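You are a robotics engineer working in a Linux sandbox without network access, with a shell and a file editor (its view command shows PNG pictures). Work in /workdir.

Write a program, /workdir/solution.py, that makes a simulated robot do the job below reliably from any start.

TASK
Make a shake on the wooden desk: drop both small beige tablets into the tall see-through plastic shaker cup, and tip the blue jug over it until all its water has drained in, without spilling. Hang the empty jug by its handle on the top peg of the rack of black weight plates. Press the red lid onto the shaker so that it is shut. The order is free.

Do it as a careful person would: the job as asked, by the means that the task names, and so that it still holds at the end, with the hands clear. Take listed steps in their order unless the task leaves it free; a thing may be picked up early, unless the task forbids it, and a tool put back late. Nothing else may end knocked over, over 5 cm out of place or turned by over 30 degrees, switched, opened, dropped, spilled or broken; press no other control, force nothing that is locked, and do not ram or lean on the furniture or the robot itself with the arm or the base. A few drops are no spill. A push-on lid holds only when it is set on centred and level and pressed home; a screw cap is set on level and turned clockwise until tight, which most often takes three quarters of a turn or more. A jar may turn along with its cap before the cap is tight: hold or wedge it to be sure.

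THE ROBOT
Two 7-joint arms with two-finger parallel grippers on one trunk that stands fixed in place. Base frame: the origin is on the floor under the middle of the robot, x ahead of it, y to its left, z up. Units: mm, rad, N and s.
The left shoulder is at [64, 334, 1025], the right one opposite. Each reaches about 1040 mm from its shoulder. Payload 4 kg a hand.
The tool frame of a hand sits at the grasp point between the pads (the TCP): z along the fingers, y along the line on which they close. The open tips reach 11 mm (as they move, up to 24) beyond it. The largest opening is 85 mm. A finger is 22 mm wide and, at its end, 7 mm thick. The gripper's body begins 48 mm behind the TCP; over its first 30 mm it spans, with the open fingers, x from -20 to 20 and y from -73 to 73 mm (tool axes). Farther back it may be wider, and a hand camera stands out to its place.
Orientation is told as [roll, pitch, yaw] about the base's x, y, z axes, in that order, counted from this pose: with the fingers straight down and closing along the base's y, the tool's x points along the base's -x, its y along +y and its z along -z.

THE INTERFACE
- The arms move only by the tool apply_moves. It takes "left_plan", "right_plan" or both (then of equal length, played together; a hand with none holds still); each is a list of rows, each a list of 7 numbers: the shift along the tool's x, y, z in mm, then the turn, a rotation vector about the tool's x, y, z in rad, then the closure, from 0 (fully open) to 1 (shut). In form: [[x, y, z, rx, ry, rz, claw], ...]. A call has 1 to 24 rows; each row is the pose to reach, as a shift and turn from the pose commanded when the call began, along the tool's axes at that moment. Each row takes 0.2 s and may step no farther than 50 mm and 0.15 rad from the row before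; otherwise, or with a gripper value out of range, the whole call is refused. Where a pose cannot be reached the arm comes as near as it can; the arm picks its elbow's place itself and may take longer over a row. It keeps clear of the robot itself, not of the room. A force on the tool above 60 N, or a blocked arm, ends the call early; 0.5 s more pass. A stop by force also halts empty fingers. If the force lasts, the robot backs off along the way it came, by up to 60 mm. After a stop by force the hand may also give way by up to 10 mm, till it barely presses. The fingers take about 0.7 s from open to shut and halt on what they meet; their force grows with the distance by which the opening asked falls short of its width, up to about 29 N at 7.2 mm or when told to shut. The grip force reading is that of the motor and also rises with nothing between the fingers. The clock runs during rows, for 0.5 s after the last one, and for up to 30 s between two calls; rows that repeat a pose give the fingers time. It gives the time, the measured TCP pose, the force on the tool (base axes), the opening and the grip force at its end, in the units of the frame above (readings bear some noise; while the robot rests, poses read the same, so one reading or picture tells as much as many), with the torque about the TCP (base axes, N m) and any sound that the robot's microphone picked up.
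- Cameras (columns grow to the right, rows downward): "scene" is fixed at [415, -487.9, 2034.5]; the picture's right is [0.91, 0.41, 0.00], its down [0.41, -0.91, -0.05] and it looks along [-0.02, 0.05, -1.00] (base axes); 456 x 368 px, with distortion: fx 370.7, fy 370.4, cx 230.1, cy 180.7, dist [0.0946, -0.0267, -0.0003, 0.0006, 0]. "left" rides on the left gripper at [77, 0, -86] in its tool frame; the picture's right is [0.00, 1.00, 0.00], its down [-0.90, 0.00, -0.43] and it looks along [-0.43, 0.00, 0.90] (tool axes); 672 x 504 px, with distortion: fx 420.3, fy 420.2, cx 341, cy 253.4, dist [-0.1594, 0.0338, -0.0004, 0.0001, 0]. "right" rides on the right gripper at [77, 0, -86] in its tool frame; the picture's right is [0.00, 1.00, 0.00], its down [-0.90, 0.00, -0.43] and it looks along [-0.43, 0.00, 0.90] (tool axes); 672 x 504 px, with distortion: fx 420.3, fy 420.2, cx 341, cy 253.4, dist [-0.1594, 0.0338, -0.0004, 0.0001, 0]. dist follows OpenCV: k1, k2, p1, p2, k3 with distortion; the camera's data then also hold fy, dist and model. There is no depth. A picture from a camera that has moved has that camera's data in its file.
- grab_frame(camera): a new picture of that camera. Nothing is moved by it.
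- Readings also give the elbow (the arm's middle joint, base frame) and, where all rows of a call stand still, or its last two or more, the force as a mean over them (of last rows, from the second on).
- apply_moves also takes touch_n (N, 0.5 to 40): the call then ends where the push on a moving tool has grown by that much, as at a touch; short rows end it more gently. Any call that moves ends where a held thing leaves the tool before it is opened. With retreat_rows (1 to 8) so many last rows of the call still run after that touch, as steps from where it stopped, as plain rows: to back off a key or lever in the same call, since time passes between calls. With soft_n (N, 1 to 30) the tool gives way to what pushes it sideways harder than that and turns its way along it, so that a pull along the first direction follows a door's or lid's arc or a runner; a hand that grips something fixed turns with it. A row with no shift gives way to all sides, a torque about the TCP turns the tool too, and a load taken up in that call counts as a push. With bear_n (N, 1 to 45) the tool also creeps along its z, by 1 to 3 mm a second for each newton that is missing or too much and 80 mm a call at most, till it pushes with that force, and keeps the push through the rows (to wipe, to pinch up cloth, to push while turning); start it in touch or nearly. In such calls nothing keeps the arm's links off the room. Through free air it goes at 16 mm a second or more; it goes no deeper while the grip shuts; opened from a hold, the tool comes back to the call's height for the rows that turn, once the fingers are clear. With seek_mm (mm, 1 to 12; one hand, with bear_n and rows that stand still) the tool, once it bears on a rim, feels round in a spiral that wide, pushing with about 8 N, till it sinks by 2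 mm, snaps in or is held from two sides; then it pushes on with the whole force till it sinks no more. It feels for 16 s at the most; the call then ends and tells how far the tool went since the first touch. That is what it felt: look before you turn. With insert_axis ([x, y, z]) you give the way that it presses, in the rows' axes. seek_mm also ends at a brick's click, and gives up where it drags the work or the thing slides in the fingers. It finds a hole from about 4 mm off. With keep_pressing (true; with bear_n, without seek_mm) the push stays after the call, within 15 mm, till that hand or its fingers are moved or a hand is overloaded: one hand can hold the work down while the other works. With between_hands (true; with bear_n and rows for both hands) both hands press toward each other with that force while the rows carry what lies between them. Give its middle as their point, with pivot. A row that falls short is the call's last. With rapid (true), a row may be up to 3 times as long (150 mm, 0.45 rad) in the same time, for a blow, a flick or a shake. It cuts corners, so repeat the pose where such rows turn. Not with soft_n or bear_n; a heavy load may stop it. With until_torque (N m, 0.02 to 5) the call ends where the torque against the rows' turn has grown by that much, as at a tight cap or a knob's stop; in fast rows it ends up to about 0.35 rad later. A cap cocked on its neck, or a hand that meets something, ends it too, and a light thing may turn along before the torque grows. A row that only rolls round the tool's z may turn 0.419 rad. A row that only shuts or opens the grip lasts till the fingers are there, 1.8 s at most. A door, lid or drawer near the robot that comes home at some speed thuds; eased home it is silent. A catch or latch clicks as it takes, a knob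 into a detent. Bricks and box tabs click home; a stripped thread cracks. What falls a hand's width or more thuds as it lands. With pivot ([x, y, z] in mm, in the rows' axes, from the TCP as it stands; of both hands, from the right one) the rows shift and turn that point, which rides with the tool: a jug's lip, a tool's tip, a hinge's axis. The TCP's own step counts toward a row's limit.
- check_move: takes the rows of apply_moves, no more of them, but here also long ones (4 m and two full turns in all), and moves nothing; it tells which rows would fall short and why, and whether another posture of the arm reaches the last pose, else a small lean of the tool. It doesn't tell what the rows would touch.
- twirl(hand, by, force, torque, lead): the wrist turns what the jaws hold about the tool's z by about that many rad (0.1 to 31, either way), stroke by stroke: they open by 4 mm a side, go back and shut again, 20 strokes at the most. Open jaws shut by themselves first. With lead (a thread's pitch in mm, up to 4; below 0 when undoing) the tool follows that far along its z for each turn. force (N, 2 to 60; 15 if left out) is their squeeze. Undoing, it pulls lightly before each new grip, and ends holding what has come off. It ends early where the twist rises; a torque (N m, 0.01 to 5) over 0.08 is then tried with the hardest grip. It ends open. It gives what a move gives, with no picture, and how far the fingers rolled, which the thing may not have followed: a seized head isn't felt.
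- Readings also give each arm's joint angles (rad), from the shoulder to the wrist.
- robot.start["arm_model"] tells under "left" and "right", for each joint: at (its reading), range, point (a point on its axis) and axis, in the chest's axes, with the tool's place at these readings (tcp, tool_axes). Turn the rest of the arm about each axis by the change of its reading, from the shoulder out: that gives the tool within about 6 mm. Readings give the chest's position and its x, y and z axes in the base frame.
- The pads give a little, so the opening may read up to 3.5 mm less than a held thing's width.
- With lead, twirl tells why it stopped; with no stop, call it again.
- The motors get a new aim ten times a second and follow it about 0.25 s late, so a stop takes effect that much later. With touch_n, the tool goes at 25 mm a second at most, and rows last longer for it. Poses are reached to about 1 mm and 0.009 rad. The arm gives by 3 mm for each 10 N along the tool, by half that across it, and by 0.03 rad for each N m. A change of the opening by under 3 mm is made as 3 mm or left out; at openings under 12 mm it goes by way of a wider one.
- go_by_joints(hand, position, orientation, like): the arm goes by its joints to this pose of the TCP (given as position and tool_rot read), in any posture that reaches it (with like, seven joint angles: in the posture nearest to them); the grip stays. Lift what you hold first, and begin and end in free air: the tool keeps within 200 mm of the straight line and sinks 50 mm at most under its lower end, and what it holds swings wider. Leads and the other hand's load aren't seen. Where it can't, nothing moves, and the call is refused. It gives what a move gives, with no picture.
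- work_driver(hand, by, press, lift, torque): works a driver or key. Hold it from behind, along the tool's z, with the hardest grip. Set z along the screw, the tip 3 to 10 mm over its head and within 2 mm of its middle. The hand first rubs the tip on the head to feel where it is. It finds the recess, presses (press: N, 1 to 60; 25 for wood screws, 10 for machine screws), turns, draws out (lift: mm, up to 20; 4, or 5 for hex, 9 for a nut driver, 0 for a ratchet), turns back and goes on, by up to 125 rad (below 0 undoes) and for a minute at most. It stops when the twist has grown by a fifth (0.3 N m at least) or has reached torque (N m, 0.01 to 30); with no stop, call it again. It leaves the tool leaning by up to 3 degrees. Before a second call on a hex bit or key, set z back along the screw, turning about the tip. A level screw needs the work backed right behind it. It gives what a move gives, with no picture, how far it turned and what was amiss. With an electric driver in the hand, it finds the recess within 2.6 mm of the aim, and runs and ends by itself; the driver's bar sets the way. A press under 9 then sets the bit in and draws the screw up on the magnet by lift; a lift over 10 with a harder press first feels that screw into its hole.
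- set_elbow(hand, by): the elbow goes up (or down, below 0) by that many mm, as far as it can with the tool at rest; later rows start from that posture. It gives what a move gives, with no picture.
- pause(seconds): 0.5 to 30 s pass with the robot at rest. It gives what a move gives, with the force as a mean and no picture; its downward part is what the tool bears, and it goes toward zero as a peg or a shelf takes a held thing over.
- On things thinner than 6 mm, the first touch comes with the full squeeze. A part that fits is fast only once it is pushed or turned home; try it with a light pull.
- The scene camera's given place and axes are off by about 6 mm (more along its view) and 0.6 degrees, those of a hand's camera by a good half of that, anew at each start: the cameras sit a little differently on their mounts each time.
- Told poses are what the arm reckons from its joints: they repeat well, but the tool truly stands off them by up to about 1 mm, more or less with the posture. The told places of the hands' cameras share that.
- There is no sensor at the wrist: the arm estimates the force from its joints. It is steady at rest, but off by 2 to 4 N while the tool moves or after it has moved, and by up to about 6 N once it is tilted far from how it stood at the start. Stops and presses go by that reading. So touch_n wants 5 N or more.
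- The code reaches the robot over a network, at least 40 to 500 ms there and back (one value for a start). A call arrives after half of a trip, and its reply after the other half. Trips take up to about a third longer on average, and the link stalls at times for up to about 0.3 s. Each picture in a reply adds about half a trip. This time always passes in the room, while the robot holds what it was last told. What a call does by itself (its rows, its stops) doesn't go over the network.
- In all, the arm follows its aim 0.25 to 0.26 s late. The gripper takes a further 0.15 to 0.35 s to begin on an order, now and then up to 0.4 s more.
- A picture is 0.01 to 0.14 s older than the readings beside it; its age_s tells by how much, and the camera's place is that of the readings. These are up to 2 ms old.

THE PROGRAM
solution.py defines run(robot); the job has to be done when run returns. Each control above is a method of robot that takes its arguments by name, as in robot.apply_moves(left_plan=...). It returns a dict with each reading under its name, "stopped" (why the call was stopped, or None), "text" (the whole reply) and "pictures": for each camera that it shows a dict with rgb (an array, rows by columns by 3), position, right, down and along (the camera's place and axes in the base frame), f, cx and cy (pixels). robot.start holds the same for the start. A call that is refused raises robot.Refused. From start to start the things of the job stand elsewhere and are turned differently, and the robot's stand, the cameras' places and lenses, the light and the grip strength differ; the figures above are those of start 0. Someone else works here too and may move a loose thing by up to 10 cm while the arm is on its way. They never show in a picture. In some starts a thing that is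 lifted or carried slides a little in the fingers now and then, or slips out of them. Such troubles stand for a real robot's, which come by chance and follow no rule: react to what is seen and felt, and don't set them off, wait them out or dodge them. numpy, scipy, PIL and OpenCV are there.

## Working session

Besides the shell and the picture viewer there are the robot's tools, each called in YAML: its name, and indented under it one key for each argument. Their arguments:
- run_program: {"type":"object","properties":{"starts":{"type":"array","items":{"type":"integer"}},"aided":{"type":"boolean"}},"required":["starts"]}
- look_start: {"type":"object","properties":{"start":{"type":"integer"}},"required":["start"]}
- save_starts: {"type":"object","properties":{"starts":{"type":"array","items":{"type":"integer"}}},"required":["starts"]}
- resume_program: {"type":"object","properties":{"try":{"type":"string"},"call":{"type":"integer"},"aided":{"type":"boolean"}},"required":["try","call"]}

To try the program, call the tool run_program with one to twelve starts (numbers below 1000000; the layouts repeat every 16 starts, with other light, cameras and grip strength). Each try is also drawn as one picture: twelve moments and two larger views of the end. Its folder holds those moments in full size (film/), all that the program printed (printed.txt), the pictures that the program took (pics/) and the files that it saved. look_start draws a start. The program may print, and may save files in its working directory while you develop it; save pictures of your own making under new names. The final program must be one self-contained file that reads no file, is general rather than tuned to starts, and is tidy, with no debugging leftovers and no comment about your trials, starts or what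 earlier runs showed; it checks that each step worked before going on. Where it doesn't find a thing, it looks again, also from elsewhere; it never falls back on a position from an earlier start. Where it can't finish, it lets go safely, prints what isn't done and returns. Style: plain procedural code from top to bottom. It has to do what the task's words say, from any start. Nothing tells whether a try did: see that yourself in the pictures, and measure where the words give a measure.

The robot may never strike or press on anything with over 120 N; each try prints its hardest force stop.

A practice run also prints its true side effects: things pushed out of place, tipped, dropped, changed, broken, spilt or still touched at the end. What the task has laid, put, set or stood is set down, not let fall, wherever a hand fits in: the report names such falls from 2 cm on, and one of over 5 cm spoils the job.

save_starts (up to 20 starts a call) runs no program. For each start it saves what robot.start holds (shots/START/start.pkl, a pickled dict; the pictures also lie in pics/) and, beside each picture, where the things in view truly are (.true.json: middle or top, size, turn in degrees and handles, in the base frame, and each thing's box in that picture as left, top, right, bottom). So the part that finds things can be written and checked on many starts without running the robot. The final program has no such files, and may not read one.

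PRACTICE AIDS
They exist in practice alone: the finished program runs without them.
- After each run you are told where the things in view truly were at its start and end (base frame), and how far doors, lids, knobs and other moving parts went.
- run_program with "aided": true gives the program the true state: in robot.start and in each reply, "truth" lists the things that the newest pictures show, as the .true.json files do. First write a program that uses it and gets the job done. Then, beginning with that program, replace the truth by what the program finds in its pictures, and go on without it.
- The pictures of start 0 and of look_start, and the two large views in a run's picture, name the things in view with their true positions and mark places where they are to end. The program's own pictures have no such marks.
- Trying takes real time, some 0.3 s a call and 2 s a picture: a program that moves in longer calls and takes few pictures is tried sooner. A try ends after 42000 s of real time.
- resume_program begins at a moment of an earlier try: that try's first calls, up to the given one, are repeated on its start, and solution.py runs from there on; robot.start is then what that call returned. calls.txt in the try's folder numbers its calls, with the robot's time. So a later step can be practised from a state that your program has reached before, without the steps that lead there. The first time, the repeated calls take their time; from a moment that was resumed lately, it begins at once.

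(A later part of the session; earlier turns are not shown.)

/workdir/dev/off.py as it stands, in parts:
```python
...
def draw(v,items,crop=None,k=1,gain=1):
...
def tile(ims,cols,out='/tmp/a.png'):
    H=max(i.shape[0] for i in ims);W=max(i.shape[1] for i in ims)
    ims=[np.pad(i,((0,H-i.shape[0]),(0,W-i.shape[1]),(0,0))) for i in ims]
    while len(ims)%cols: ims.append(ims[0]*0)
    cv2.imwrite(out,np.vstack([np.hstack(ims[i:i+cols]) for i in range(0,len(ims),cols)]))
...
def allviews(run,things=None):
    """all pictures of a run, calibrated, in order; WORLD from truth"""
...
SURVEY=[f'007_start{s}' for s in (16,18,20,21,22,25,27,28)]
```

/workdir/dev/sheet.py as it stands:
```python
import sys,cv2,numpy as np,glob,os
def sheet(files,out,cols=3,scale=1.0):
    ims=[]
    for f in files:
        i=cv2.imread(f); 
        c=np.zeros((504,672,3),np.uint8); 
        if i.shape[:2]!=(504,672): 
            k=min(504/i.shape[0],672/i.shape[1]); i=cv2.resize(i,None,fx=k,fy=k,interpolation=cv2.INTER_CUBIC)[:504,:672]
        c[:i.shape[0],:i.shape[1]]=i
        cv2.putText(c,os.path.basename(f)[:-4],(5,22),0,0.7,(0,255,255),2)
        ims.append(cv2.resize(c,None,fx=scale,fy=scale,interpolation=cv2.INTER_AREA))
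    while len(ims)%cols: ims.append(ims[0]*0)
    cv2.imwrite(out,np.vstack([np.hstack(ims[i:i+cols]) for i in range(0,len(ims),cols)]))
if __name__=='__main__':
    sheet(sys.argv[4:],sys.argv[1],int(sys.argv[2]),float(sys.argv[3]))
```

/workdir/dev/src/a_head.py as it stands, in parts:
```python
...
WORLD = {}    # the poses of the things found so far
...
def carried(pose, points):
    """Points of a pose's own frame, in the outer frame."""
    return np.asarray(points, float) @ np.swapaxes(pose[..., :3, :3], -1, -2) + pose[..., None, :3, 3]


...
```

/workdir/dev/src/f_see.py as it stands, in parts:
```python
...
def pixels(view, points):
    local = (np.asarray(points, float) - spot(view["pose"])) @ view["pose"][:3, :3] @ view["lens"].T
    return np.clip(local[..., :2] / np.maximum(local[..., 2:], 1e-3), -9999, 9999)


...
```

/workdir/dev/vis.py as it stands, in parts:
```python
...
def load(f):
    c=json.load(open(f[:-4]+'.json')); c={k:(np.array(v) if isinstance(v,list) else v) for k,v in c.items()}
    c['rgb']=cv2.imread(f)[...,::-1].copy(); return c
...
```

```bash
cd /workdir; cat dev/src/d_plan.py dev/src/e_move.py dev/src/h_ways.py
```

```text
# ---------------------------------------------------------------- choosing among ways

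def joints_now(hand):
    return np.array(STATE["reading"][hand + "_joint angles"], float)


def rest_posture(hand):
    """Folded above its own shoulder, turned a little outward."""
    outward = np.sign(ARM[hand]["shoulder"][1])
    return np.array([0.5 * outward, -0.45, 0, 1.9, 0, 1.55, 0]) * ARM[hand]["signs"]


def penalty(value, least, plenty):
    """Nothing from plenty on, growing toward the least that will do, endless below it."""
    with np.errstate(invalid="ignore"):
        return np.where(value >= least, 3 * (np.maximum(plenty - value, 0) / (plenty - least)) ** 2, np.inf)


def rate_ways(hand, way, legs, grips=None, costs=0.0, from_here=False, keep=60):
    """Costs of candidate ways, and the posture to begin each in.

    A way is a list of key poses of the tool, each an array over the candidates; legs[k] holds on the
    stretch that ends at key k. The other arm is taken to be at rest."""
    way = np.stack(np.broadcast_arrays(*way)).reshape(len(way), -1, 4, 4)
    count = way.shape[1]
    grips = np.broadcast_to(np.eye(4) if grips is None else grips, (count, 4, 4))
    costs = np.zeros(count) + costs
    span = np.linalg.norm(wrist_of(hand, way), axis=-1)
    costs += penalty(735 - span.max(0), 6, 30) + penalty(span.min(0), 260, 300)

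    tightest = np.full(count, 80.0)
    for k, stretch in enumerate(legs):
        live = np.flatnonzero(np.isfinite(costs))
        if len(live):
            poses = between(way[max(k - 1, 0), live], way[k, live], 30, 0.2)
            tightest[live] = np.minimum(tightest[live], hand_gap(hand, poses, grips[live], stretch).min(0))
            costs[tightest < 2] = np.inf
    costs += penalty(tightest, 2, 25)

    rated, starts = np.full(count, np.inf), np.zeros((count, 7))
    order = [i for i in np.argsort(costs) if np.isfinite(costs[i])]
    for begin in range(0, len(order), keep):
        some = np.array(order[begin:begin + keep])
        if costs[some[0]] > rated.min():
            break
        first = np.tile(joints_now(hand), (len(some), 1, 1)) if from_here else postures(hand, way[0, some])
        with np.errstate(invalid="ignore"):
            which, variant = np.nonzero(joint_slack(hand, first) > (-1 if from_here else 0.1))
        which, first = some[which], first[which, variant]
        strain = rate_postures(hand, first, way[:, which], legs) + 0.15 * np.linalg.norm(
            first - joints_now(hand), axis=-1)
        for i in np.argsort(-strain):
            rated[which[i]], starts[which[i]] = costs[which[i]] + strain[i], first[i]
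    return rated, starts


def rate_postures(hand, joints, way, legs):
    """The strain of following ways from given postures: nearness to limits and solids, and motion."""
    resting = rest_posture(other_of(hand))
    joints = joints.copy()
    worst, motion = np.zeros(len(joints)), np.zeros(len(joints))
    for k, stretch in enumerate(legs):
        live = np.flatnonzero(np.isfinite(worst))
        if not len(live):
            break
        for tool in between(way[max(k - 1, 0), live], way[k, live], 35, 0.17):
            moved, short = track(hand, joints[live], tool)
            step = np.abs(moved - joints[live]).max(-1)
            strain = (penalty(joint_slack(hand, moved), 0.08, 0.45) + penalty(-step, -0.6, -0.3)
                      + penalty(arm_gap(hand, moved, stretch, resting), 12, 70) + penalty(-short, -3, -2))
            worst[live] = np.maximum(worst[live], strain)
            motion[live] += step
            joints[live] = moved
    return worst + 0.1 * motion


def best_way(way, legs, grips=None, costs=0.0, hands=HANDS, from_here=False):
    """The best candidate of either hand, or None."""
    best = None
    for hand in hands:
        rated, starts = rate_ways(hand, way, legs, grips, costs[hand] if isinstance(costs, dict) else costs,
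                                  from_here)
        i = int(np.argmin(rated))
        if np.isfinite(rated[i]) and (best is None or rated[i] < best["cost"]):
            keys = np.stack(np.broadcast_arrays(*way)).reshape(len(way), -1, 4, 4)[:, i]
            best = {"hand": hand, "index": i, "cost": rated[i], "posture": starts[i], "way": keys}
    return best


# ---------------------------------------------------------------- moving

def tool_now(hand):
    reading = STATE["reading"]
    pose = shift(*reading[hand + "_position"])
    pose[:3, :3] = Rotation.from_euler("xyz", reading[hand + "_tool_rot"]).as_matrix()
    return pose @ DOWN


def opening_now(hand):
    return STATE["reading"][hand + "_opening"]


def note(reading, hand, aim):
    """Keep a reply, and the pose that the hand is now commanded to."""
    STATE["reading"] = reading
    miss = inverse(aim) @ tool_now(hand)
    arrived = not reading["stopped"] and np.linalg.norm(spot(miss)) < 4 and np.linalg.norm(rotvec_of(miss)) < 0.04
    STATE["aim"][hand] = aim if arrived else tool_now(hand)
    return arrived


def send(robot, hand, poses, **options):
    """One call with a row for each pose. Tells whether the last one was reached."""
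    change = inverse(STATE["aim"][hand]) @ poses
    closure = np.full((len(poses), 1), STATE["closure"][hand])
    rows = np.hstack([spot(change), rotvec_of(change), closure]).round(5).tolist()
    return note(robot.apply_moves(**{hand + "_plan": rows}, **options), hand, poses[-1])


def glide(robot, hand, keys, step=25.0, swing=0.08, **options):
    """Straight stretches through key poses, each call eased in and out. Tells whether it got there."""
    fine, last = [], STATE["aim"][hand]
    for key in keys:
        fine += list(between(last, key, step / 8, swing / 8))
        last = key
    fine = np.array([STATE["aim"][hand]] + fine)
    for part in np.array_split(np.arange(1, len(fine)), int(np.ceil((len(fine) - 1) / 160))):
        count = int(np.ceil(len(part) / 8)) + 3
        pace = np.minimum(np.minimum(np.arange(count) + 1, count - np.arange(count)), 3)
        rows = part[0] - 1 + np.round(np.cumsum(pace) / pace.sum() * len(part)).astype(int)
        if not send(robot, hand, fine[rows], **options):
            return False
    return True


def move(robot, hand, keys, step=25.0, swing=0.08, **options):
    if not glide(robot, hand, keys, step, swing, **options):
        raise Trouble(f"the {hand} hand stopped short: {STATE['reading']['stopped'] or 'out of reach'}")


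def fingers(robot, hand, opening):
    STATE["closure"][hand] = float(np.clip(1 - opening / 85, 0, 1))
    send(robot, hand, np.array([STATE["aim"][hand]] * 2))


def route(hand, goal):
    """Postures that lead clear of everything from the present one to the goal."""
    held = STATE["held"].get(hand)
    stretch = leg(max(opening_now(hand), 20), held and held["name"])
    grip = held["grip"] if held else np.eye(4)
    other = joints_now(other_of(hand))

    def room(joints):
        return np.minimum(hand_gap(hand, forward(hand, joints)[0], grip, stretch),
                          arm_gap(hand, joints, stretch, other))

    ends = np.array([joints_now(hand), goal])
    chance = np.random.default_rng(STATE["routes"])
    STATE["routes"] += 1
    for margin, spread in ((35, 0.35), (25, 0.7), (10, 1.0)):
        anchors = np.vstack([ends, rest_posture(hand)])
        nodes = chance.dirichlet([0.5, 0.5, 0.25], 700) @ anchors + chance.normal(0, spread, (700, 7)) * chance.random(
            (700, 1))
        nodes = nodes[joint_slack(hand, nodes) > 0.1]
        nodes = np.vstack([ends, nodes[room(nodes) > margin][:300]])
        allowed = np.minimum(room(nodes) - 2, margin)
        lengths = np.abs(nodes[:, None] - nodes).max(-1) + 0.3 * np.linalg.norm(nodes[:, None] - nodes, axis=-1) + 0.4
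        checked = set()
        for _ in range(400):
            before = dijkstra(lengths, indices=0, return_predecessors=True)[1]
            if before[1] < 0:
                break
            chain = [1]
            while chain[0] != 0:
                chain.insert(0, before[chain[0]])
            fresh = [pair for pair in zip(chain, chain[1:]) if pair not in checked]
            if not fresh:
                return nodes[chain[1:]]
            for i, j in fresh:
                span = np.abs(nodes[j] - nodes[i]).max()
                share = np.linspace(0, 1, int(span / 0.03) + 3)
                needed = np.minimum(margin, np.minimum(allowed[i] + 80 * span * share,
                                                       allowed[j] + 80 * span * (1 - share)))
                checked.add((i, j))
                if (room(nodes[i] + share[:, None] * (nodes[j] - nodes[i])) < needed).any():
                    lengths[i, j] = lengths[j, i] = 0
    raise Trouble(f"no free route for the {hand} arm")


def hop(robot, hand, joints):
    tool = forward(hand, joints)[0]
    angles = Rotation.from_matrix((tool @ DOWN)[:3, :3]).as_euler("xyz")
    reading = robot.go_by_joints(hand=hand, position=spot(tool).tolist(), orientation=angles.tolist(),
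                                 like=joints.tolist())
    if not note(reading, hand, tool):
        raise Trouble(f"the {hand} arm stopped on its way: {reading['stopped']}")


def travel(robot, hand, goal):
    """Go to a posture through free air, in hops so short that the arm keeps to the route."""
    for attempt in range(4):
        try:
            for node in route(hand, goal) if np.abs(goal - joints_now(hand)).max() > 0.01 else []:
                first = joints_now(hand)
                count = int(np.abs((node - first) * [1, 1, 1, 1, 0.8, 1, 0.3]).max() * (1 + attempt)) + 1
                for k in range(1, count + 1):
                    hop(robot, hand, first + (node - first) * k / count)
            return
        except robot.Refused:
            continue
    raise Trouble(f"the {hand} arm found no way")


def rest(robot, hand):
    if np.abs(joints_now(hand) - rest_posture(hand)).max() > 0.25:
        travel(robot, hand, rest_posture(hand))


def begin(robot, plan):
    """Bring the other arm to rest and this one to the start of a planned way."""
    rest(robot, other_of(plan["hand"]))
    travel(robot, plan["hand"], plan["posture"])


# ---------------------------------------------------------------- ways for the jug

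BACK_OFF = shift(0, 0, -85)
# Tilt, the lip's distance from the shaker's axis, and its height over the rim.
POUR_STAGES = [(10, 45, 55), (23, 15, 62), (34, 12, 43), (45, 12, 27), (60, 12, 17), (80, 12, 14), (100, 10, 14),
               (122, 6, 14)]
HANG_TILT = 64 * DEG


def jug_grips():
    """Grips round the jug's neck that keep clear of handle and spout, their costs, and which can pour."""
    side, lean = grid(np.arange(-40, 320, 20), [0, 15, 30, 45, 60])
    over_handle = (np.abs(side) <= 40) & (lean <= 45)
    usable = over_handle | (np.abs(side - 180) <= 40)
    grips = shift(0, 0, JUG_NECK) @ leaning(side * DEG, lean * DEG) @ shift(0, 0, -2)
    costs = 0.6 * (np.sin(side * DEG) / np.sin(40 * DEG)) ** 2 + 1.0 * (lean / 60) ** 2
    return grips[usable], costs[usable], (over_handle & (lean > 0))[usable]


def pick_way(thing, grips, opening, name):
    """From the pose where the camera has a last look to the grip."""
    return ([thing @ grips @ BACK_OFF, thing @ grips],
            [leg(opening, without=[name]), leg(opening, without=[name], touching=["desk"])])


def carry_keys(start, swing, goal):
    """An upright thing's poses: straight to the goal's height, then over to it while it turns by a swing."""
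    level = raised(start, spot(goal)[..., 2] - spot(start)[..., 2])
    halfway = shift(*np.moveaxis((spot(level) + spot(goal)) / 2, -1, 0)) @ turn("z", heading(start) + swing / 2)
    return [level, halfway, goal]


def pour_keys(bearing):
    """The jug's poses while it tips over the shaker, with its handle toward a bearing."""
    over_cup = shift(*spot(WORLD["cup"])) @ turn("z", bearing)
    return [over_cup @ shift(out, 0, CUP_HEIGHT + height) @ turn("y", -tilt * DEG) @ shift(*-JUG_LIP)
            for tilt, out, height in POUR_STAGES]


def pour_way(jug, grips, swing):
    """From the upright jug to the end of pouring."""
    bearing = heading(jug) + swing
    ready = shift(*spot(WORLD["cup"])) @ turn("z", bearing) @ shift(105, 0, CUP_HEIGHT - 55)
    keys = carry_keys(jug, swing, ready) + pour_keys(bearing)
    legs = [leg(61, "jug", ["jug"], ["desk", "tablet"])] + [leg(61, "jug", ["jug"])] * 2
    legs += [leg(61, "jug", ["jug"], ["cup"])] * len(POUR_STAGES)
    return [key @ grips for key in keys], legs


def hanging(side, tilt, skew, depth):
    """The jug's pose with its handle's hole on the peg's axis and its mouth to one side."""
    return (WORLD["rack"] @ shift(depth, 0, 0) @ turn("z", side * np.pi / 2 + skew) @ turn("y", -tilt)
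            @ shift(*-JUG_HOLE))


def hang_way(grips, side, tilt, skew):
    """Onto the peg, and the open hand's way back from the hanging jug."""
    hung = hanging(side, tilt, skew, 30) @ grips
    way = [hanging(side, tilt, skew, -45) @ grips, hung, raised(hung, -5), raised(hung, -5) @ BACK_OFF]
    legs = [leg(61, "jug", ["jug"])] + [leg(61, "jug", ["jug"], ["peg"])] * 2 + [leg(82, without=["jug"])]
    return way, legs


def hang_choices():
    side, tilt, skew = grid([-1, 1], HANG_TILT + np.array([-12, 0, 12]) * DEG, np.array([-10, 0, 10]) * DEG)
    return side, tilt, skew, np.abs(tilt - HANG_TILT) * 4 + np.abs(skew) * 8
```

```bash
cd /workdir; cat dev/src/f_see.py dev/src/g_look.py dev/off.py dev/t2.py
```

```text
# ---------------------------------------------------------------- pictures

def view_of(picture):
    """A picture freed of its lens's distortion (NaN where it shows nothing), with its camera."""
    lens = np.array([[picture["f"], 0, picture["cx"]], [0, picture.get("fy", picture["f"]), picture["cy"]], [0, 0, 1]])
    plain = lens + [[0, 0, 50], [0, 0, 40], [0, 0, 0]]
    rows, columns = picture["rgb"].shape[:2]
    maps = cv2.initUndistortRectifyMap(lens, np.array(picture.get("dist", np.zeros(5)), float), None, plain,
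                                       (columns + 100, rows + 80), cv2.CV_32FC1)
    pose = np.eye(4)
    pose[:3] = np.transpose([picture[key] for key in ("right", "down", "along", "position")])
    rgb = cv2.remap(picture["rgb"].astype(np.float32), *maps, cv2.INTER_CUBIC, borderValue=(np.nan,) * 3)
    return {"rgb": rgb, "lens": plain, "pose": pose, "covers": []}


def pixels(view, points):
    local = (np.asarray(points, float) - spot(view["pose"])) @ view["pose"][:3, :3] @ view["lens"].T
    return np.clip(local[..., :2] / np.maximum(local[..., 2:], 1e-3), -9999, 9999)


def at_height(view, places, z):
    """Where the rays through pixels meet a level plane."""
    rays = np.insert(np.asarray(places, float), 2, 1, -1) @ inverse(view["lens"]).T @ view["pose"][:3, :3].T
    return spot(view["pose"]) + rays * (z - spot(view["pose"])[2]) / rays[..., 2:]


def sample(image, places):
    places = places.astype(np.float32)
    return cv2.remap(image, places[..., 0], places[..., 1], cv2.INTER_LINEAR, borderValue=(np.nan,) * 4)


def painted(view, pieces):
    """A mask of convex pieces."""
    mask = np.zeros(view["rgb"].shape[:2], np.uint8)
    for piece in pieces:
        cv2.fillConvexPoly(mask, cv2.convexHull((16 * pixels(view, piece)).astype(np.int32)), 1, shift=4)
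    return mask


def flattened(view, frame, xs, ys):
    """The picture as it lies on a frame's x-y plane, without what the hand covers."""
    points = np.stack(np.meshgrid(xs, ys), -1) @ frame[:3, :2].T + spot(frame)
    return sample(np.where(painted(view, view["covers"])[..., None], np.float32(np.nan), view["rgb"]),
                  pixels(view, points))


def slopes(image, blur):
    smooth = cv2.GaussianBlur(image, (2 * int(2 * blur) + 1,) * 2, blur)
    return [np.nan_to_num(g) for g in np.gradient(smooth, axis=(1, 0))]


def outline(view, pieces, covers=()):
    """Points on the visible outline of convex pieces, and its outward directions in the picture."""
    points, outward = [], []
    for piece in pieces:
        flat = pixels(view, piece)
        hull = cv2.convexHull(flat.astype(np.float32), returnPoints=False)[:, 0]
        first, last = hull, np.roll(hull, -1)
        along = flat[last] - flat[first]
        counts = np.clip(np.linalg.norm(along, axis=1) / 4, 1, 60).astype(int)
        edge = np.repeat(np.arange(len(hull)), counts)
        share = (np.arange(len(edge)) - (np.cumsum(counts) - counts)[edge] + 0.5) / counts[edge]
        points.append(piece[first][edge] + share[:, None] * (piece[last] - piece[first])[edge])
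        outward.append(unit(along[edge, ::-1] * [1, -1]))
    points, outward = np.vstack(points), np.vstack(outward)
    flat = pixels(view, points)[:, None]
    own = sample(painted(view, pieces).astype(np.float32), flat + 1.2 * outward[:, None])[:, 0]
    hidden = sample(painted(view, [*covers, *view["covers"]]) + 0 * view["rgb"][..., 0], flat)[:, 0]
    seen = (own < 0.5) & (hidden < 0.5)
    return points[seen], outward[seen]


def edges_near(view, points, outward, colour, reach):
    """The strongest edge across the outline at each point: its pixel and its strength. With a colour,
    only edges count where that colour falls off outward."""
    steps = np.arange(-reach - 1, reach + 1.1, 0.5)
    flat = pixels(view, points)
    lines = sample(view["rgb"], flat[:, None] + steps[:, None] * outward[:, None])
    fall = np.nan_to_num(lines[:, :-4] - lines[:, 4:])
    strength = np.linalg.norm(fall, axis=-1) if colour is None else fall @ np.float32(colour)
    best = np.argmax(strength[:, 1:-1] * (1 - 0.4 * (steps[3:-3] / reach) ** 2), 1) + 1
    before, peak, after = (strength[np.arange(len(best)), best + k] for k in (-1, 0, 1))
    finer = np.clip((after - before) / np.maximum(4 * (2 * peak - before - after), 1e-3), -0.25, 0.25)
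    return flat + (steps[best + 2] + finer)[:, None] * outward, np.where(peak >= np.maximum(before, after), peak, 0)


def fit(views, kind, guess, spread, reaches=(12, 6, 3), covers=()):
    """The pose near a guess at which a thing's outline lies on the edges in the pictures, and the share
    of the outline that does. The spread tells how far each of the six freedoms may plausibly be off."""
    pieces, colour, least = LOOKS[kind]
    spread = np.array(spread, float)
    free, pose = np.zeros(6), guess

    def moved(free):
        return guess @ pose_of(free[:3] * spread[:3], free[3:] * spread[3:] * DEG)

    def misses(free):
        return np.concatenate([((pixels(view, carried(moved(free), own)) - found) * outward).sum(1)
                               for view, own, outward, found in marks])

    for reach in reaches:
        marks, total = [], 0
        for view in views:
            points, outward = outline(view, placed(pose, pieces), covers)
            if len(points):
                found, strength = edges_near(view, points, outward, colour, reach)
                good = strength > least
                marks.append((view, carried(inverse(pose), points[good]), outward[good], found[good]))
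                total += len(points)
        if total < 20:
            return guess, 0.0
        for _ in range(6):
            miss = misses(free)
            slope = np.stack([(misses(free + step) - miss) * 1000 for step in np.eye(6) / 1000], 1)
            weighted = slope.T * 0.2 / (1 + (3 * miss / reach) ** 2) ** 2
            free = free - np.linalg.solve(weighted @ slope + np.eye(6), weighted @ miss + free)
        pose = moved(free)
    return pose, (np.abs(misses(free)) < 1.5).sum() / total


# ---------------------------------------------------------------- how the things look

def circle(radius, z, count=48):
    angle = np.arange(count) * 2 * np.pi / count
    return np.stack([radius * np.cos(angle), radius * np.sin(angle), z + 0 * angle], 1)


def joined(sections):
    """Convex pieces between each cross-section and the next."""
    return [np.vstack(pair) for pair in zip(sections, sections[1:])]


def placed(pose, pieces):
    return [carried(pose, piece) for piece in pieces]


def lathe(*profile):
    return joined([circle(radius, z) for radius, z in profile])


def box(xs, ys, zs):
    return np.stack(grid(xs, ys, zs), 1).astype(float)


def on_peg(radius, near, far, z=0.0):
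    """A disc round one of the rack's pegs."""
    return [carried(shift(0, 0, z) @ turn("y", np.pi / 2), piece) for piece in lathe((radius, near), (radius, far))]


def jug_pieces():
    """Rings (radius, height, the spout's bulge) for the body, and an oval tube for the handle."""
    rings = [(24.7, 0, 0), (27.6, 3, 0), (30.5, 11, 0), (33.4, 20, 0), (36.3, 30, 0), (37.1, 38, 0), (36.4, 46, 0),
             (33.1, 60, 0), (30.9, 70, 0), (29.4, 78, 0.4), (30, 85, 2.4), (31.1, 92, 4.5), (31.3, 98.6, 7.5),
             (31.1, 100.1, 7.5)]
    bulge = np.exp(-(np.linspace(-180, 174, 60) / 19.6) ** 2)
    body = [circle(radius + spout * bulge, z, 60) for radius, z, spout in rings]
    path = np.array([(29, 85), (40.1, 87.8), (52.1, 88.1), (63.5, 82.6), (70, 73.1), (71.7, 63.4), (67.5, 52.6),
                     (59.9, 41.9), (49.5, 32.6), (34.8, 26.5)])
    across, (out, side, _) = unit(np.gradient(path, axis=0)), circle(1, 0, 16).T
    handle = [np.stack([x + 4.1 * dz * out, 6.4 * side, z - 4.1 * dx * out], 1) for (x, z), (dx, dz) in zip(path, across)]
    return joined(body) + joined(handle)


def pad_pieces(opening):
    corner = circle(3.6, 0, 24)[:7, :2] + [7.05, fingertip(opening) - 3.6]
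    face = np.vstack([corner, [10.65, fingertip(opening) - 37]])
    return [np.array([(i * x, side * (opening / 2 + y), z) for x, z in face for i in (-1, 1) for y in (0, 6)])
            for side in (-1, 1)]


def link_pieces(opening):
    """What carries the pads."""
    y, tip = opening / 2, fingertip(opening)
    knuckle = box((-20, 20), (y - 3, y + 28), [tip - 44])
    pieces = [np.vstack([box((-9, 12), (y + 5, y + 16), [tip - 10]), box((-9, 14), (y + 5, y + 24), [tip - 44])]),
              np.vstack([knuckle, box((-20, 20), (15, 75), [-62])])]
    return [piece * [1, side, 1] for piece in pieces for side in (-1, 1)]


PLATES = on_peg(PLATE_RADIUS, PEG_FREE, 124, -2.5) + on_peg(PLATE_RADIUS, 136, 150, -2.5)
PEG = on_peg(PEG_RADIUS, 0, PEG_FREE)
POST = [box((150, 200), (-25, 25), (-1100, 130))]
LOWER_RACK = (on_peg(80, 98, 150, -222) + on_peg(100, 64, 150, -480) + on_peg(115, 52, 150, -760)
              + [box((-30, 260), (-200, 200), (-1119, -1100))])
DARK, BLUE, RED = (-0.33, -0.33, -0.33), (-1, -0.2, 0.9), (1, -1, 0)
# For each kind: its convex pieces, the colour that marks it, and the least step that counts as an edge.
LOOKS = {
    "pads": (pad_pieces(85), DARK, 8),
    "jug": (jug_pieces(), BLUE, 10),
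    "lid": (lathe((LID_RADIUS, 0), (LID_RADIUS, 12), (LID_RADIUS - 2, LID_HEIGHT))
            + lathe((KNOB_RADIUS, LID_HEIGHT), (KNOB_RADIUS, KNOB_TOP)), RED, 15),
    "tablet": (lathe((TABLET_RADIUS, 0), (TABLET_RADIUS, TABLET_HEIGHT)), None, 8),
    "plates": (PLATES + POST, DARK, 6),
    "peg": (PEG, None, 10),
}


# ---------------------------------------------------------------- finding things

def camera_offset(views):
    """How far a hand's camera sits from its told place, in the tool's axes: the open pads show it."""
    views = [dict(view, pose=inverse(view["tool"]) @ view["told"], covers=[]) for view in views]
    trials = np.stack(grid(*[np.arange(-10, 10.1)] * 3), 1)
    scores = np.zeros(len(trials))
    for view in views:
        points, outward = outline(view, LOOKS["pads"][0], link_pieces(85))
        places, light = pixels(view, points + trials[:, None]), np.log(view["rgb"].mean(-1) + 25)
        scores += np.nansum(np.clip(sample(light, places + 2 * outward) - sample(light, places - 2 * outward), -0.4, 0.4), 1)
    guess = shift(*trials[np.argmax(scores)])
    pose, share = fit(views, "pads", guess, (3, 3, 3, 0, 0, 0), (5, 3, 2), placed(guess, link_pieces(85)))
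    return -spot(pose), share


def find_desk(views):
    """The desk's frame, from the two straight edges at which the colour of its wood ends."""
    axis = np.arange(-1300, 1300, 4.0)
    places, falls = [], []
    for view in views:
        rgb = flattened(view, shift(0, 0, DESK_HEIGHT), axis, axis)
        wood = np.clip((rgb[..., 1] - rgb[..., 2]) / (rgb[..., 1] + 60), 0, 0.3) ** 2
        fall = -np.stack(slopes(wood, 1.5), -1)
        edge = np.linalg.norm(fall, axis=-1) > 0.0015
        place, camera = np.stack(np.meshgrid(axis, axis), -1)[edge], spot(view["pose"])
        lower_edge = ((camera[:2] - place) * fall[edge]).sum(1, keepdims=True) > 0
        places.append(place + lower_edge * (place - camera[:2]) * DESK_THICKNESS / (camera[2] - DESK_HEIGHT))
        falls.append(fall[edge])
    places, falls = np.vstack(places), np.vstack(falls)

    def longest(angle, allowed):
        outward = np.array([np.cos(angle), np.sin(angle)])
        some = allowed(places @ outward) & (unit(falls) @ outward > 0.94)
        offsets, weights = places[some] @ outward, np.minimum(falls[some] @ outward, 0.006)
        votes = np.convolve(np.histogram(offsets, 2000, (-2000, 2000), weights=weights)[0], np.hanning(11), "same")
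        return votes.max(), 2.0 * np.argmax(votes) - 1999, angle

    front = max(longest(angle, lambda offset: offset < -200) for angle in np.arange(0, 360, 1.0) * DEG)
    front = max(longest(angle, lambda offset: offset < -200) for angle in front[2] + np.arange(-1, 1, 0.1) * DEG)
    outward = np.array([np.cos(front[2]), np.sin(front[2])])
    inside = front[1] - places @ outward
    on_front = (np.abs(inside) < 5) & (falls @ outward > 0.003)
    last = np.percentile(places[on_front] @ [outward[1], -outward[0]], 97)
    end = longest(front[2] - np.pi / 2, lambda offset: (inside > 0) & (inside < 170) & (offset > last - 20))
    return turn("z", end[2]) @ shift(end[1] if end[0] > 0.08 else last, front[1], DESK_HEIGHT)




def find_rack(views):
    """Where along the wall the black rack stands out most from what is round it."""
    poses = WORLD["desk"] @ shift(*grid(np.arange(-305, -220, 20), np.arange(150, 1000, 12), [PEG_HEIGHT - DESK_HEIGHT]))
    scores = np.zeros(len(poses))
    for view in views:
        dark = np.clip(1.4 - view["rgb"].mean(-1) / 60, 0, 1)
        dark[painted(view, view["covers"]) > 0] = np.nan
        for i, pose in enumerate(poses):
            points, outward = outline(view, placed(pose, PLATES + POST + LOWER_RACK))
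            if len(points):
                across = pixels(view, points)[:, None] + np.array([-6, -3, 3, 6])[:, None] * outward[:, None]
                scores[i] += np.nansum(sample(dark, across) @ [1, 1, -1, -1]) / (len(points) + 100)
    return poses[np.argmax(scores)]


def ring_scores(view, height, radius, xs, ys):
    """For each place on the desk, how well edges at a height run round it at a radius (up to 1).
    Only their direction counts, so that a faint rim does as well as a bold one."""
    step = xs[1] - xs[0]
    rgb = np.sqrt(np.maximum(flattened(view, WORLD["desk"] @ shift(0, 0, height), xs, ys), 0) + 10)
    gx, gy = slopes(rgb @ np.float32([[0.33, 1, 0.7], [0.33, 0, -1], [0.33, -1, 0.3]]), 1.0)
    power = (gx ** 2 + gy ** 2).sum(-1)
    if not power.any():
        return power
    power += 3 * np.median(power[power > 0])
    reach = np.arange(-int(radius / step) - 4, int(radius / step) + 5) * step
    x, y = np.meshgrid(reach, reach)
    band, angle = np.exp(-((np.hypot(x, y) - radius) / (0.7 + 0.7 * step)) ** 2), 2 * np.arctan2(y, x)
    fields = ((gx ** 2 - gy ** 2).sum(-1), band * np.cos(angle)), ((2 * gx * gy).sum(-1), band * np.sin(angle))
    return sum(cv2.filter2D(field / power, -1, kernel / band.sum(), borderType=cv2.BORDER_CONSTANT)
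               for field, kernel in fields)


def peaks(scores, xs, ys, apart, count):
    """The highest scores that lie apart from each other, with their poses on the desk."""
    x, y = np.meshgrid(xs, ys)
    scores, found = scores.copy(), []
    for _ in range(count):
        best = np.unravel_index(np.argmax(scores), scores.shape)
        distance = np.hypot(x - x[best], y - y[best])
        weights = np.maximum(scores - 0.7 * scores[best], 0) * (distance < 3) + 1e-9 * (distance == 0)
        found.append((scores[best], WORLD["desk"] @ shift(np.average(x, weights=weights), np.average(y, weights=weights), 0)))
        scores[distance < apart] = 0
    return found
# ---------------------------------------------------------------- looking

def taken(hand, picture):
    """A hand camera's view. Each one with open fingers helps to tell where that camera really sits."""
    view, tool = view_of(picture), tool_now(hand)
    view.update(told=view["pose"], tool=tool, covers=placed(tool, pad_pieces(opening_now(hand)) + link_pieces(opening_now(hand))))
    if opening_now(hand) > 84:
        STATE["open views"][hand] = STATE["open views"][hand][-3:] + [view]
        offset, share = camera_offset(STATE["open views"][hand])
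        if share > 0.4:
            STATE["offset"][hand] = offset
    view["pose"] = shift(*(tool[:3, :3] @ STATE["offset"][hand])) @ view["told"]
    return view


def look(robot, camera):
    picture = robot.grab_frame(camera=camera)["pictures"][camera]
    return taken(camera, picture) if camera in HANDS else view_of(picture)


def look_at(robot, target, distance, steep=25, hands=HANDS, unlike=(), toward=None):
    """Take an empty hand's camera to where it has a free view of a point, and return that view."""
    side, zenith, roll, far = grid(np.arange(0, 360, 20) * DEG, np.arange(5, 90, 15) * DEG, np.arange(4) * np.pi / 2,
                                   distance * np.array([1, 1.2]))
    cameras = shift(*target) @ leaning(side, zenith) @ shift(0, 0, -far) @ turn("z", roll) @ turn("y", 18 * DEG)
    tools = cameras @ shift(*-CAMERA_PLACE)
    sight = spot(cameras)[:, None] + np.linspace(0, 0.7, 8)[:, None] * (target - spot(cameras))[:, None]
    costs = ((zenith / DEG - steep) / 20) ** 2 + 3 * (far / distance - 1) + 0.5 * np.abs(np.sin(roll))
    costs += penalty(gap(sight, np.zeros(8), solids(["peg"])), 5, 30)
    for view in unlike:
        costs += penalty(np.linalg.norm(spot(cameras) - spot(view["pose"]), axis=-1), 0, 0.5 * distance)
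    if toward is not None:
        costs += (wrap(side - toward) / (40 * DEG)) ** 2
    plan = best_way([tools], [leg()], costs=costs, hands=hands)
    if not plan:
        raise Trouble("there is no place to look from")
    if opening_now(plan["hand"]) < 84:
        fingers(robot, plan["hand"], 85)
    begin(robot, plan)
    return look(robot, plan["hand"])
import pickle,json,sys,time,glob
for f in sorted(glob.glob('/workdir/dev/src/*.py')): exec(compile(open(f).read(),f,'exec'))
np.set_printoptions(precision=2,suppress=True,linewidth=180)
def world_from(things):
    W={}
    peg=[x for x in things if 'peg' in x['name']][0]
    F=shift(*peg['top'])@turn('z',(peg['yaw']+90)*DEG)
    W['desk']=F@shift(190,-518,-352); W['rack']=F@shift(-75,0,-12.5)
    W['lid']=W['desk']@shift(-557,-221,0);W['tablets']=[]
    for t in things:
        if t['name']=='shaker cup': W['cup']=shift(*t['centre'][:2],780)
        if t['name']=='milk jug': W['jug']=shift(*t['centre'][:2],780)@turn('z',t['yaw']*DEG)@shift(-18.5,0,0)
        if t['name']=='whey tablet': W['tablets'].append(shift(*t['centre'][:2],780))
    return W
def setup(s):
    d=pickle.load(open(f'/workdir/shots/{s}/start.pkl','rb'));learn_arms(d)
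    STATE['reading']=d; WORLD.clear(); WORLD.update(world_from(json.load(open(f'/workdir/shots/{s}/pics/000_scene.true.json'))['things']))
    return d
def loadv(f):
    c=json.load(open(f[:-4]+'.json')); c['rgb']=cv2.imread(f)[...,::-1].copy(); return view_of(c)
CAM=np.eye(4); CAM[:3,:3]=np.transpose([[0,1,0],[-0.9,0,-0.43],[-0.43,0,0.9]]); CAM[:3,3]=[77,0,-86]
def draw(v,items,crop=None,k=1,gain=1):
    im=np.clip(np.nan_to_num(v['rgb'])*gain,0,255)[...,::-1].astype(np.uint8)
    x0,y0,x1,y1=crop or (0,0,im.shape[1],im.shape[0])
    M=np.array([[k,0,-k*x0],[0,k,-k*y0]],float)
    im=cv2.warpAffine(im,M,(int((x1-x0)*k),int((y1-y0)*k)),flags=cv2.INTER_CUBIC)
    for pts,col in items:
        for p in (pixels(v,pts) if len(pts) else []):
            u,w=int(round((p[0]-x0)*k)),int(round((p[1]-y0)*k))
            if 0<=u<im.shape[1] and 0<=w<im.shape[0]: im[w:w+2,u:u+2]=col
    return im
def tile(ims,cols,out='/tmp/a.png'):
    H=max(i.shape[0] for i in ims);W=max(i.shape[1] for i in ims)
    ims=[np.pad(i,((0,H-i.shape[0]),(0,W-i.shape[1]),(0,0))) for i in ims]
    while len(ims)%cols: ims.append(ims[0]*0)
    cv2.imwrite(out,np.vstack([np.hstack(ims[i:i+cols]) for i in range(0,len(ims),cols)]))
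def placed(pose,pieces): return [carried(pose,p) for p in pieces]
MOUNT={}
for _h in HANDS:
    _d=setup(0); MOUNT[_h]=inverse(tool_now(_h))@view_of(_d['pictures'][_h])['pose']
def runviews(run,h,opens=None,cal=None):
    V={}
    for f in sorted(glob.glob(f'/workdir/runs/{run}/pics/*_{h}.png')):
        v=loadv(f); v['told']=v['pose']; v['tool']=v['pose']@inverse(MOUNT[h]); V[int(f.split('/')[-1].split('_')[0])]=v
    off,share=camera_offset([V[k] for k in (cal or V)]); print('offset',off,share)
    for k,v in V.items():
        v['pose']=v['tool']@shift(*off)@inverse(v['tool'])@v['told']
        o=(opens or {}).get(k,85); v['covers']=placed(v['tool'],pad_pieces(o)+link_pieces(o))
    return V
def allviews(run,things=None):
    """all pictures of a run, calibrated, in order; WORLD from truth"""
    s=int(run.split('start')[1]); d=setup(s%16); V={}
    for h in HANDS:
        fs=sorted(glob.glob(f'/workdir/runs/{run}/pics/*_{h}.png')); vs=[]
        for f in fs:
            v=loadv(f); v['told']=v['pose']; v['tool']=v['pose']@inverse(MOUNT[h]); v['hand']=h; V[int(f.split('/')[-1].split('_')[0]),h]=v; vs.append(v)
        off,share=camera_offset(vs[:4])
        for v in vs:
            v['pose']=shift(*(v['tool'][:3,:3]@off))@v['told']; v['covers']=placed(v['tool'],pad_pieces(85)+link_pieces(85))
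    for f in sorted(glob.glob(f'/workdir/runs/{run}/pics/*_scene.png')): V[int(f.split('/')[-1].split('_')[0]),'scene']=loadv(f)
    return dict(sorted(V.items()))
SURVEY=[f'007_start{s}' for s in (16,18,20,21,22,25,27,28)]
import json
def run(robot):
    np.set_printoptions(precision=2,suppress=True,linewidth=200)
    STATE.update(reading=robot.start,held={},routes=0);learn_arms(robot.start)
    STATE.update(aim={h:tool_now(h) for h in HANDS},closure={h:0.0 for h in HANDS})
    STATE.update({'open views':{h:[] for h in HANDS},'offset':{h:np.zeros(3) for h in HANDS}})
    json.dump(robot.start['truth'],open('truth.json','w'))
    vs=[view_of(robot.start['pictures']['scene'])]+[taken(h,robot.start['pictures'][h]) for h in HANDS]
    WORLD['desk']=find_desk(vs); WORLD['rack']=find_rack(vs)
    seen=[]
    for x in (-200,-480,-480):
        v=look_at(robot,carried(WORLD['desk'],[(x,-100,40)])[0],380,unlike=seen); seen.append(v)
        print(x,STATE['reading']['time_s'],spot(inverse(v['tool'])@v['told']),STATE['offset'])
    v=look_at(robot,carried(WORLD['rack'],[(70,0,0)])[0],300,steep=50,toward=heading(WORLD['rack'])+np.pi)
    print('rack',STATE['reading']['time_s'],spot(inverse(v['tool'])@v['told']),STATE['offset'])
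```

```bash
cd /workdir; ls runs/007_start16/pics runs/007_start21/pics runs/006_start3/pics | head -90; cat dev/t1.py; python3 dev/sheet.py /tmp/a.png 3 0.8 $(ls runs/007_start16/pics/*.png | tail -4) $(ls runs/007_start21/pics/*.png | tail -4) runs/007_start21/pics/000_scene.png
```

```text
runs/006_start3/pics:
000_left.json
000_left.png
000_right.json
000_right.png
000_scene.json
000_scene.png
007_right.json
007_right.png
009_right.json
009_right.png
012_right.json
012_right.png
014_right.json
014_right.png
018_right.json
018_right.png
019_scene.json
019_scene.png
021_right.json
021_right.png
024_right.json
024_right.png
026_right.json
026_right.png
029_right.json
029_right.png
031_right.json
031_right.png
034_right.json
034_right.png
036_right.json
036_right.png
039_right.json
039_right.png
042_right.json
042_right.png
043_scene.json
043_scene.png
046_right.json
046_right.png
053_right.json
053_right.png
054_scene.json
054_scene.png
056_right.json
056_right.png
059_right.json
059_right.png
061_right.json
061_right.png
064_right.json
064_right.png
067_right.json
067_right.png
068_scene.json
068_scene.png

runs/007_start16/pics:
000_left.json
000_left.png
000_right.json
000_right.png
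000_scene.json
000_scene.png
006_right.json
006_right.png
008_right.json
008_right.png
011_right.json
011_right.png
015_right.json
015_right.png

runs/007_start21/pics:
000_left.json
000_left.png
000_right.json
000_right.png
000_scene.json
000_scene.png
006_right.json
006_right.png
008_right.json
008_right.png
013_left.json
013_left.png
020_right.json
020_right.png
import time
def world_from(things):
    W={}
    peg=[x for x in things if 'peg' in x['name']][0]
    F=shift(*peg['top'])@turn('z',(peg['yaw']+90)*DEG)
    W['desk']=F@shift(190,-518,-352); W['rack']=F@shift(-75,0,-12.5)
    W['lid']=W['desk']@shift(-557,-221,0);W['tablets']=[]
    for t in things:
        if t['name']=='shaker cup': W['cup']=shift(*t['centre'][:2],780)
        if t['name']=='milk jug': W['jug']=shift(*t['centre'][:2],780)@turn('z',t['yaw']*DEG)@shift(-18.5,0,0)
        if t['name']=='whey tablet': W['tablets'].append(shift(*t['centre'][:2],780))
    return W
def say(tag,h):
    r=STATE['reading'];print(tag,r['time_s'],r['stopped'],'open',r[h+'_opening'],r[h+'_grip_force'],'F',r[h+'_force'],r[h+'_moment'],'q',r[h+'_joint angles'],'err',(spot(tool_now(h))-spot(STATE['aim'][h])).round(1),[l for l in r['text'].split('\n') if 'sound' in l or 'hear' in l])
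def snap(robot,*cams):
    for c in cams:
        g=robot.grab_frame(camera=c)
    print('   truth',[(t['name'],t['centre'],t['yaw'],t['tilt']) for t in g.get('truth',[]) if t['name'] in('milk jug','shaker cup')])
def run(robot):
    np.set_printoptions(precision=2,suppress=True,linewidth=200)
    STATE.update(reading=robot.start,held={},routes=0);learn_arms(robot.start)
    STATE.update(aim={h:tool_now(h) for h in HANDS},closure={h:0.0 for h in HANDS})
    WORLD.update(world_from(robot.start['truth']))
    rest(robot,'left');say('rest','left')
    G,C,P=jug_grips()
    gi,sw=grid(np.flatnonzero(P),np.arange(-240,241,15)*DEG)
    w1,l1=pick_way(WORLD['jug'],G[gi],85,'jug');w2,l2=pour_way(WORLD['jug'],G[gi],sw)
    plan=best_way(w1+w2,l1+l2,G[gi],C[gi]);h=plan['hand'];g=G[gi[plan['index']]];W=plan['way']
    print(plan['cost'],g,np.degrees(sw[plan['index']]),plan['posture'])
    begin(robot,plan);say('pre',h);snap(robot,h)
    move(robot,h,[W[1]],12);say('at',h);snap(robot,h)
    fingers(robot,h,0);say('grip',h);snap(robot,h)
    STATE['held'][h]={'name':'jug','grip':g};del WORLD['jug']
    move(robot,h,W[2:3],10,0.05);say('lift',h);snap(robot,h)
    move(robot,h,W[3:5],15,0.07);say('ready',h);snap(robot,h,'scene')
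    for k in range(5,len(W)):
        move(robot,h,[W[k]],10,0.03);say(f'pour{k}',h);snap(robot,h)
    robot.pause(seconds=3);snap(robot,h,'scene')
    move(robot,h,[W[-2],W[-3],W[-4],raised(W[-4],60)],15,0.08);say('back',h);snap(robot,h)
    side,tilt,skew,hc=hang_choices();way,legs=hang_way(g,side,tilt,skew)
    plan=best_way(way,legs,g,hc,[h]);i=plan['index'];print(plan['cost'],side[i],tilt[i],skew[i]);W=plan['way']
    begin(robot,plan);say('prehang',h);snap(robot,h,'scene')
    glide(robot,h,[W[1]],4,touch_n=6);say('threaded',h);snap(robot,h)
    glide(robot,h,[raised(W[1],-12)],0.8,touch_n=5);say('lowered',h);snap(robot,h)
    fingers(robot,h,85);say('open',h);snap(robot,h)
    move(robot,h,[STATE['aim'][h]@BACK_OFF],10);say('off',h);snap(robot,h)
    robot.pause(seconds=5);snap(robot,h,'scene')
```

View /tmp/a.png

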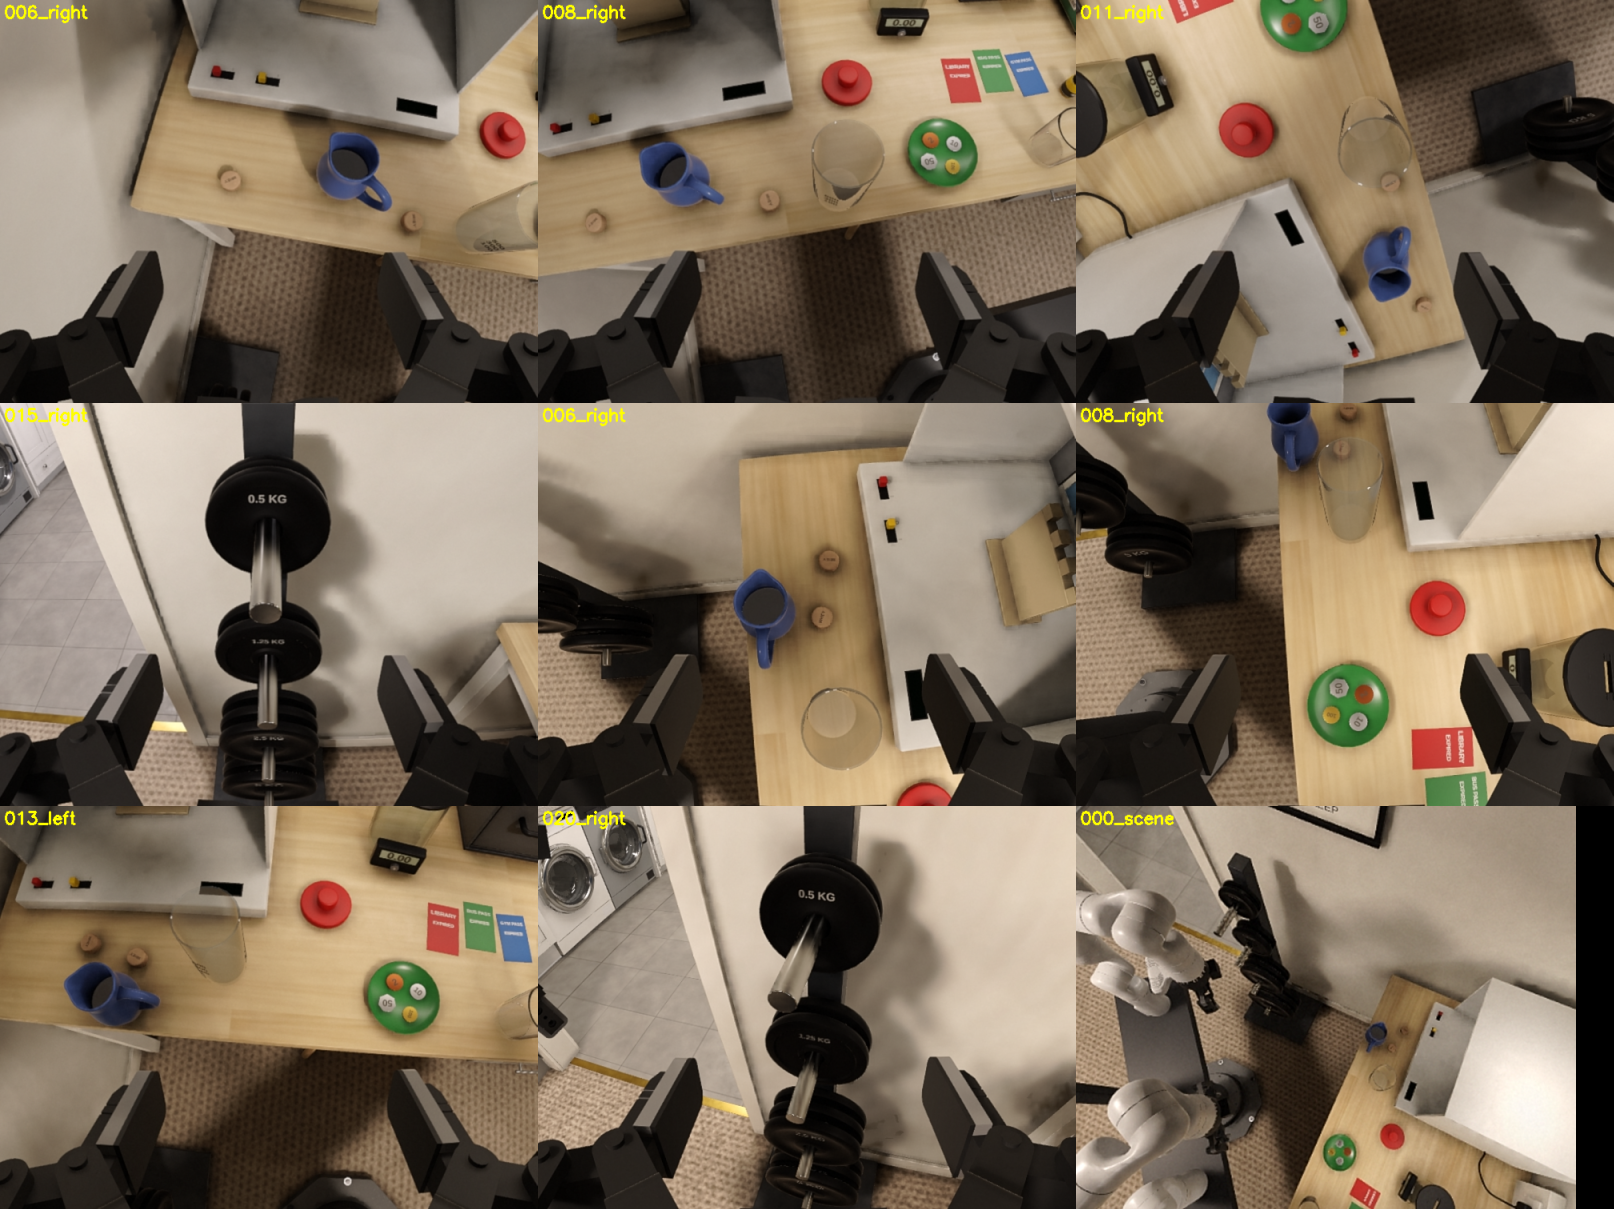

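```bash
cd /workdir; cat > dev/v1.py <<'E'
exec(open('/workdir/dev/off.py').read())
import os
C='/tmp/survey.pkl'
if not os.path.exists(C):
    D={}
    for r in SURVEY:
        V=allviews(r); D[r]=(V,dict(WORLD))
    pickle.dump(D,open(C,'wb'))
D=pickle.load(open(C,'rb'))
ims=[]
for r,(V,W) in D.items():
    WORLD.clear();WORLD.update(W)
    ks=[k for k in V if k[0]>0][:3]
    for k in ks:
        v=V[k];p=pixels(v,carried(W['cup'],[(0,0,75)]))[0]
        ims.append(draw(v,[],(p[0]-110,p[1]-110,p[0]+110,p[1]+110),1.2,1.2))
tile(ims,6)
E
python3 dev/v1.py
```

```text
(no output)
```

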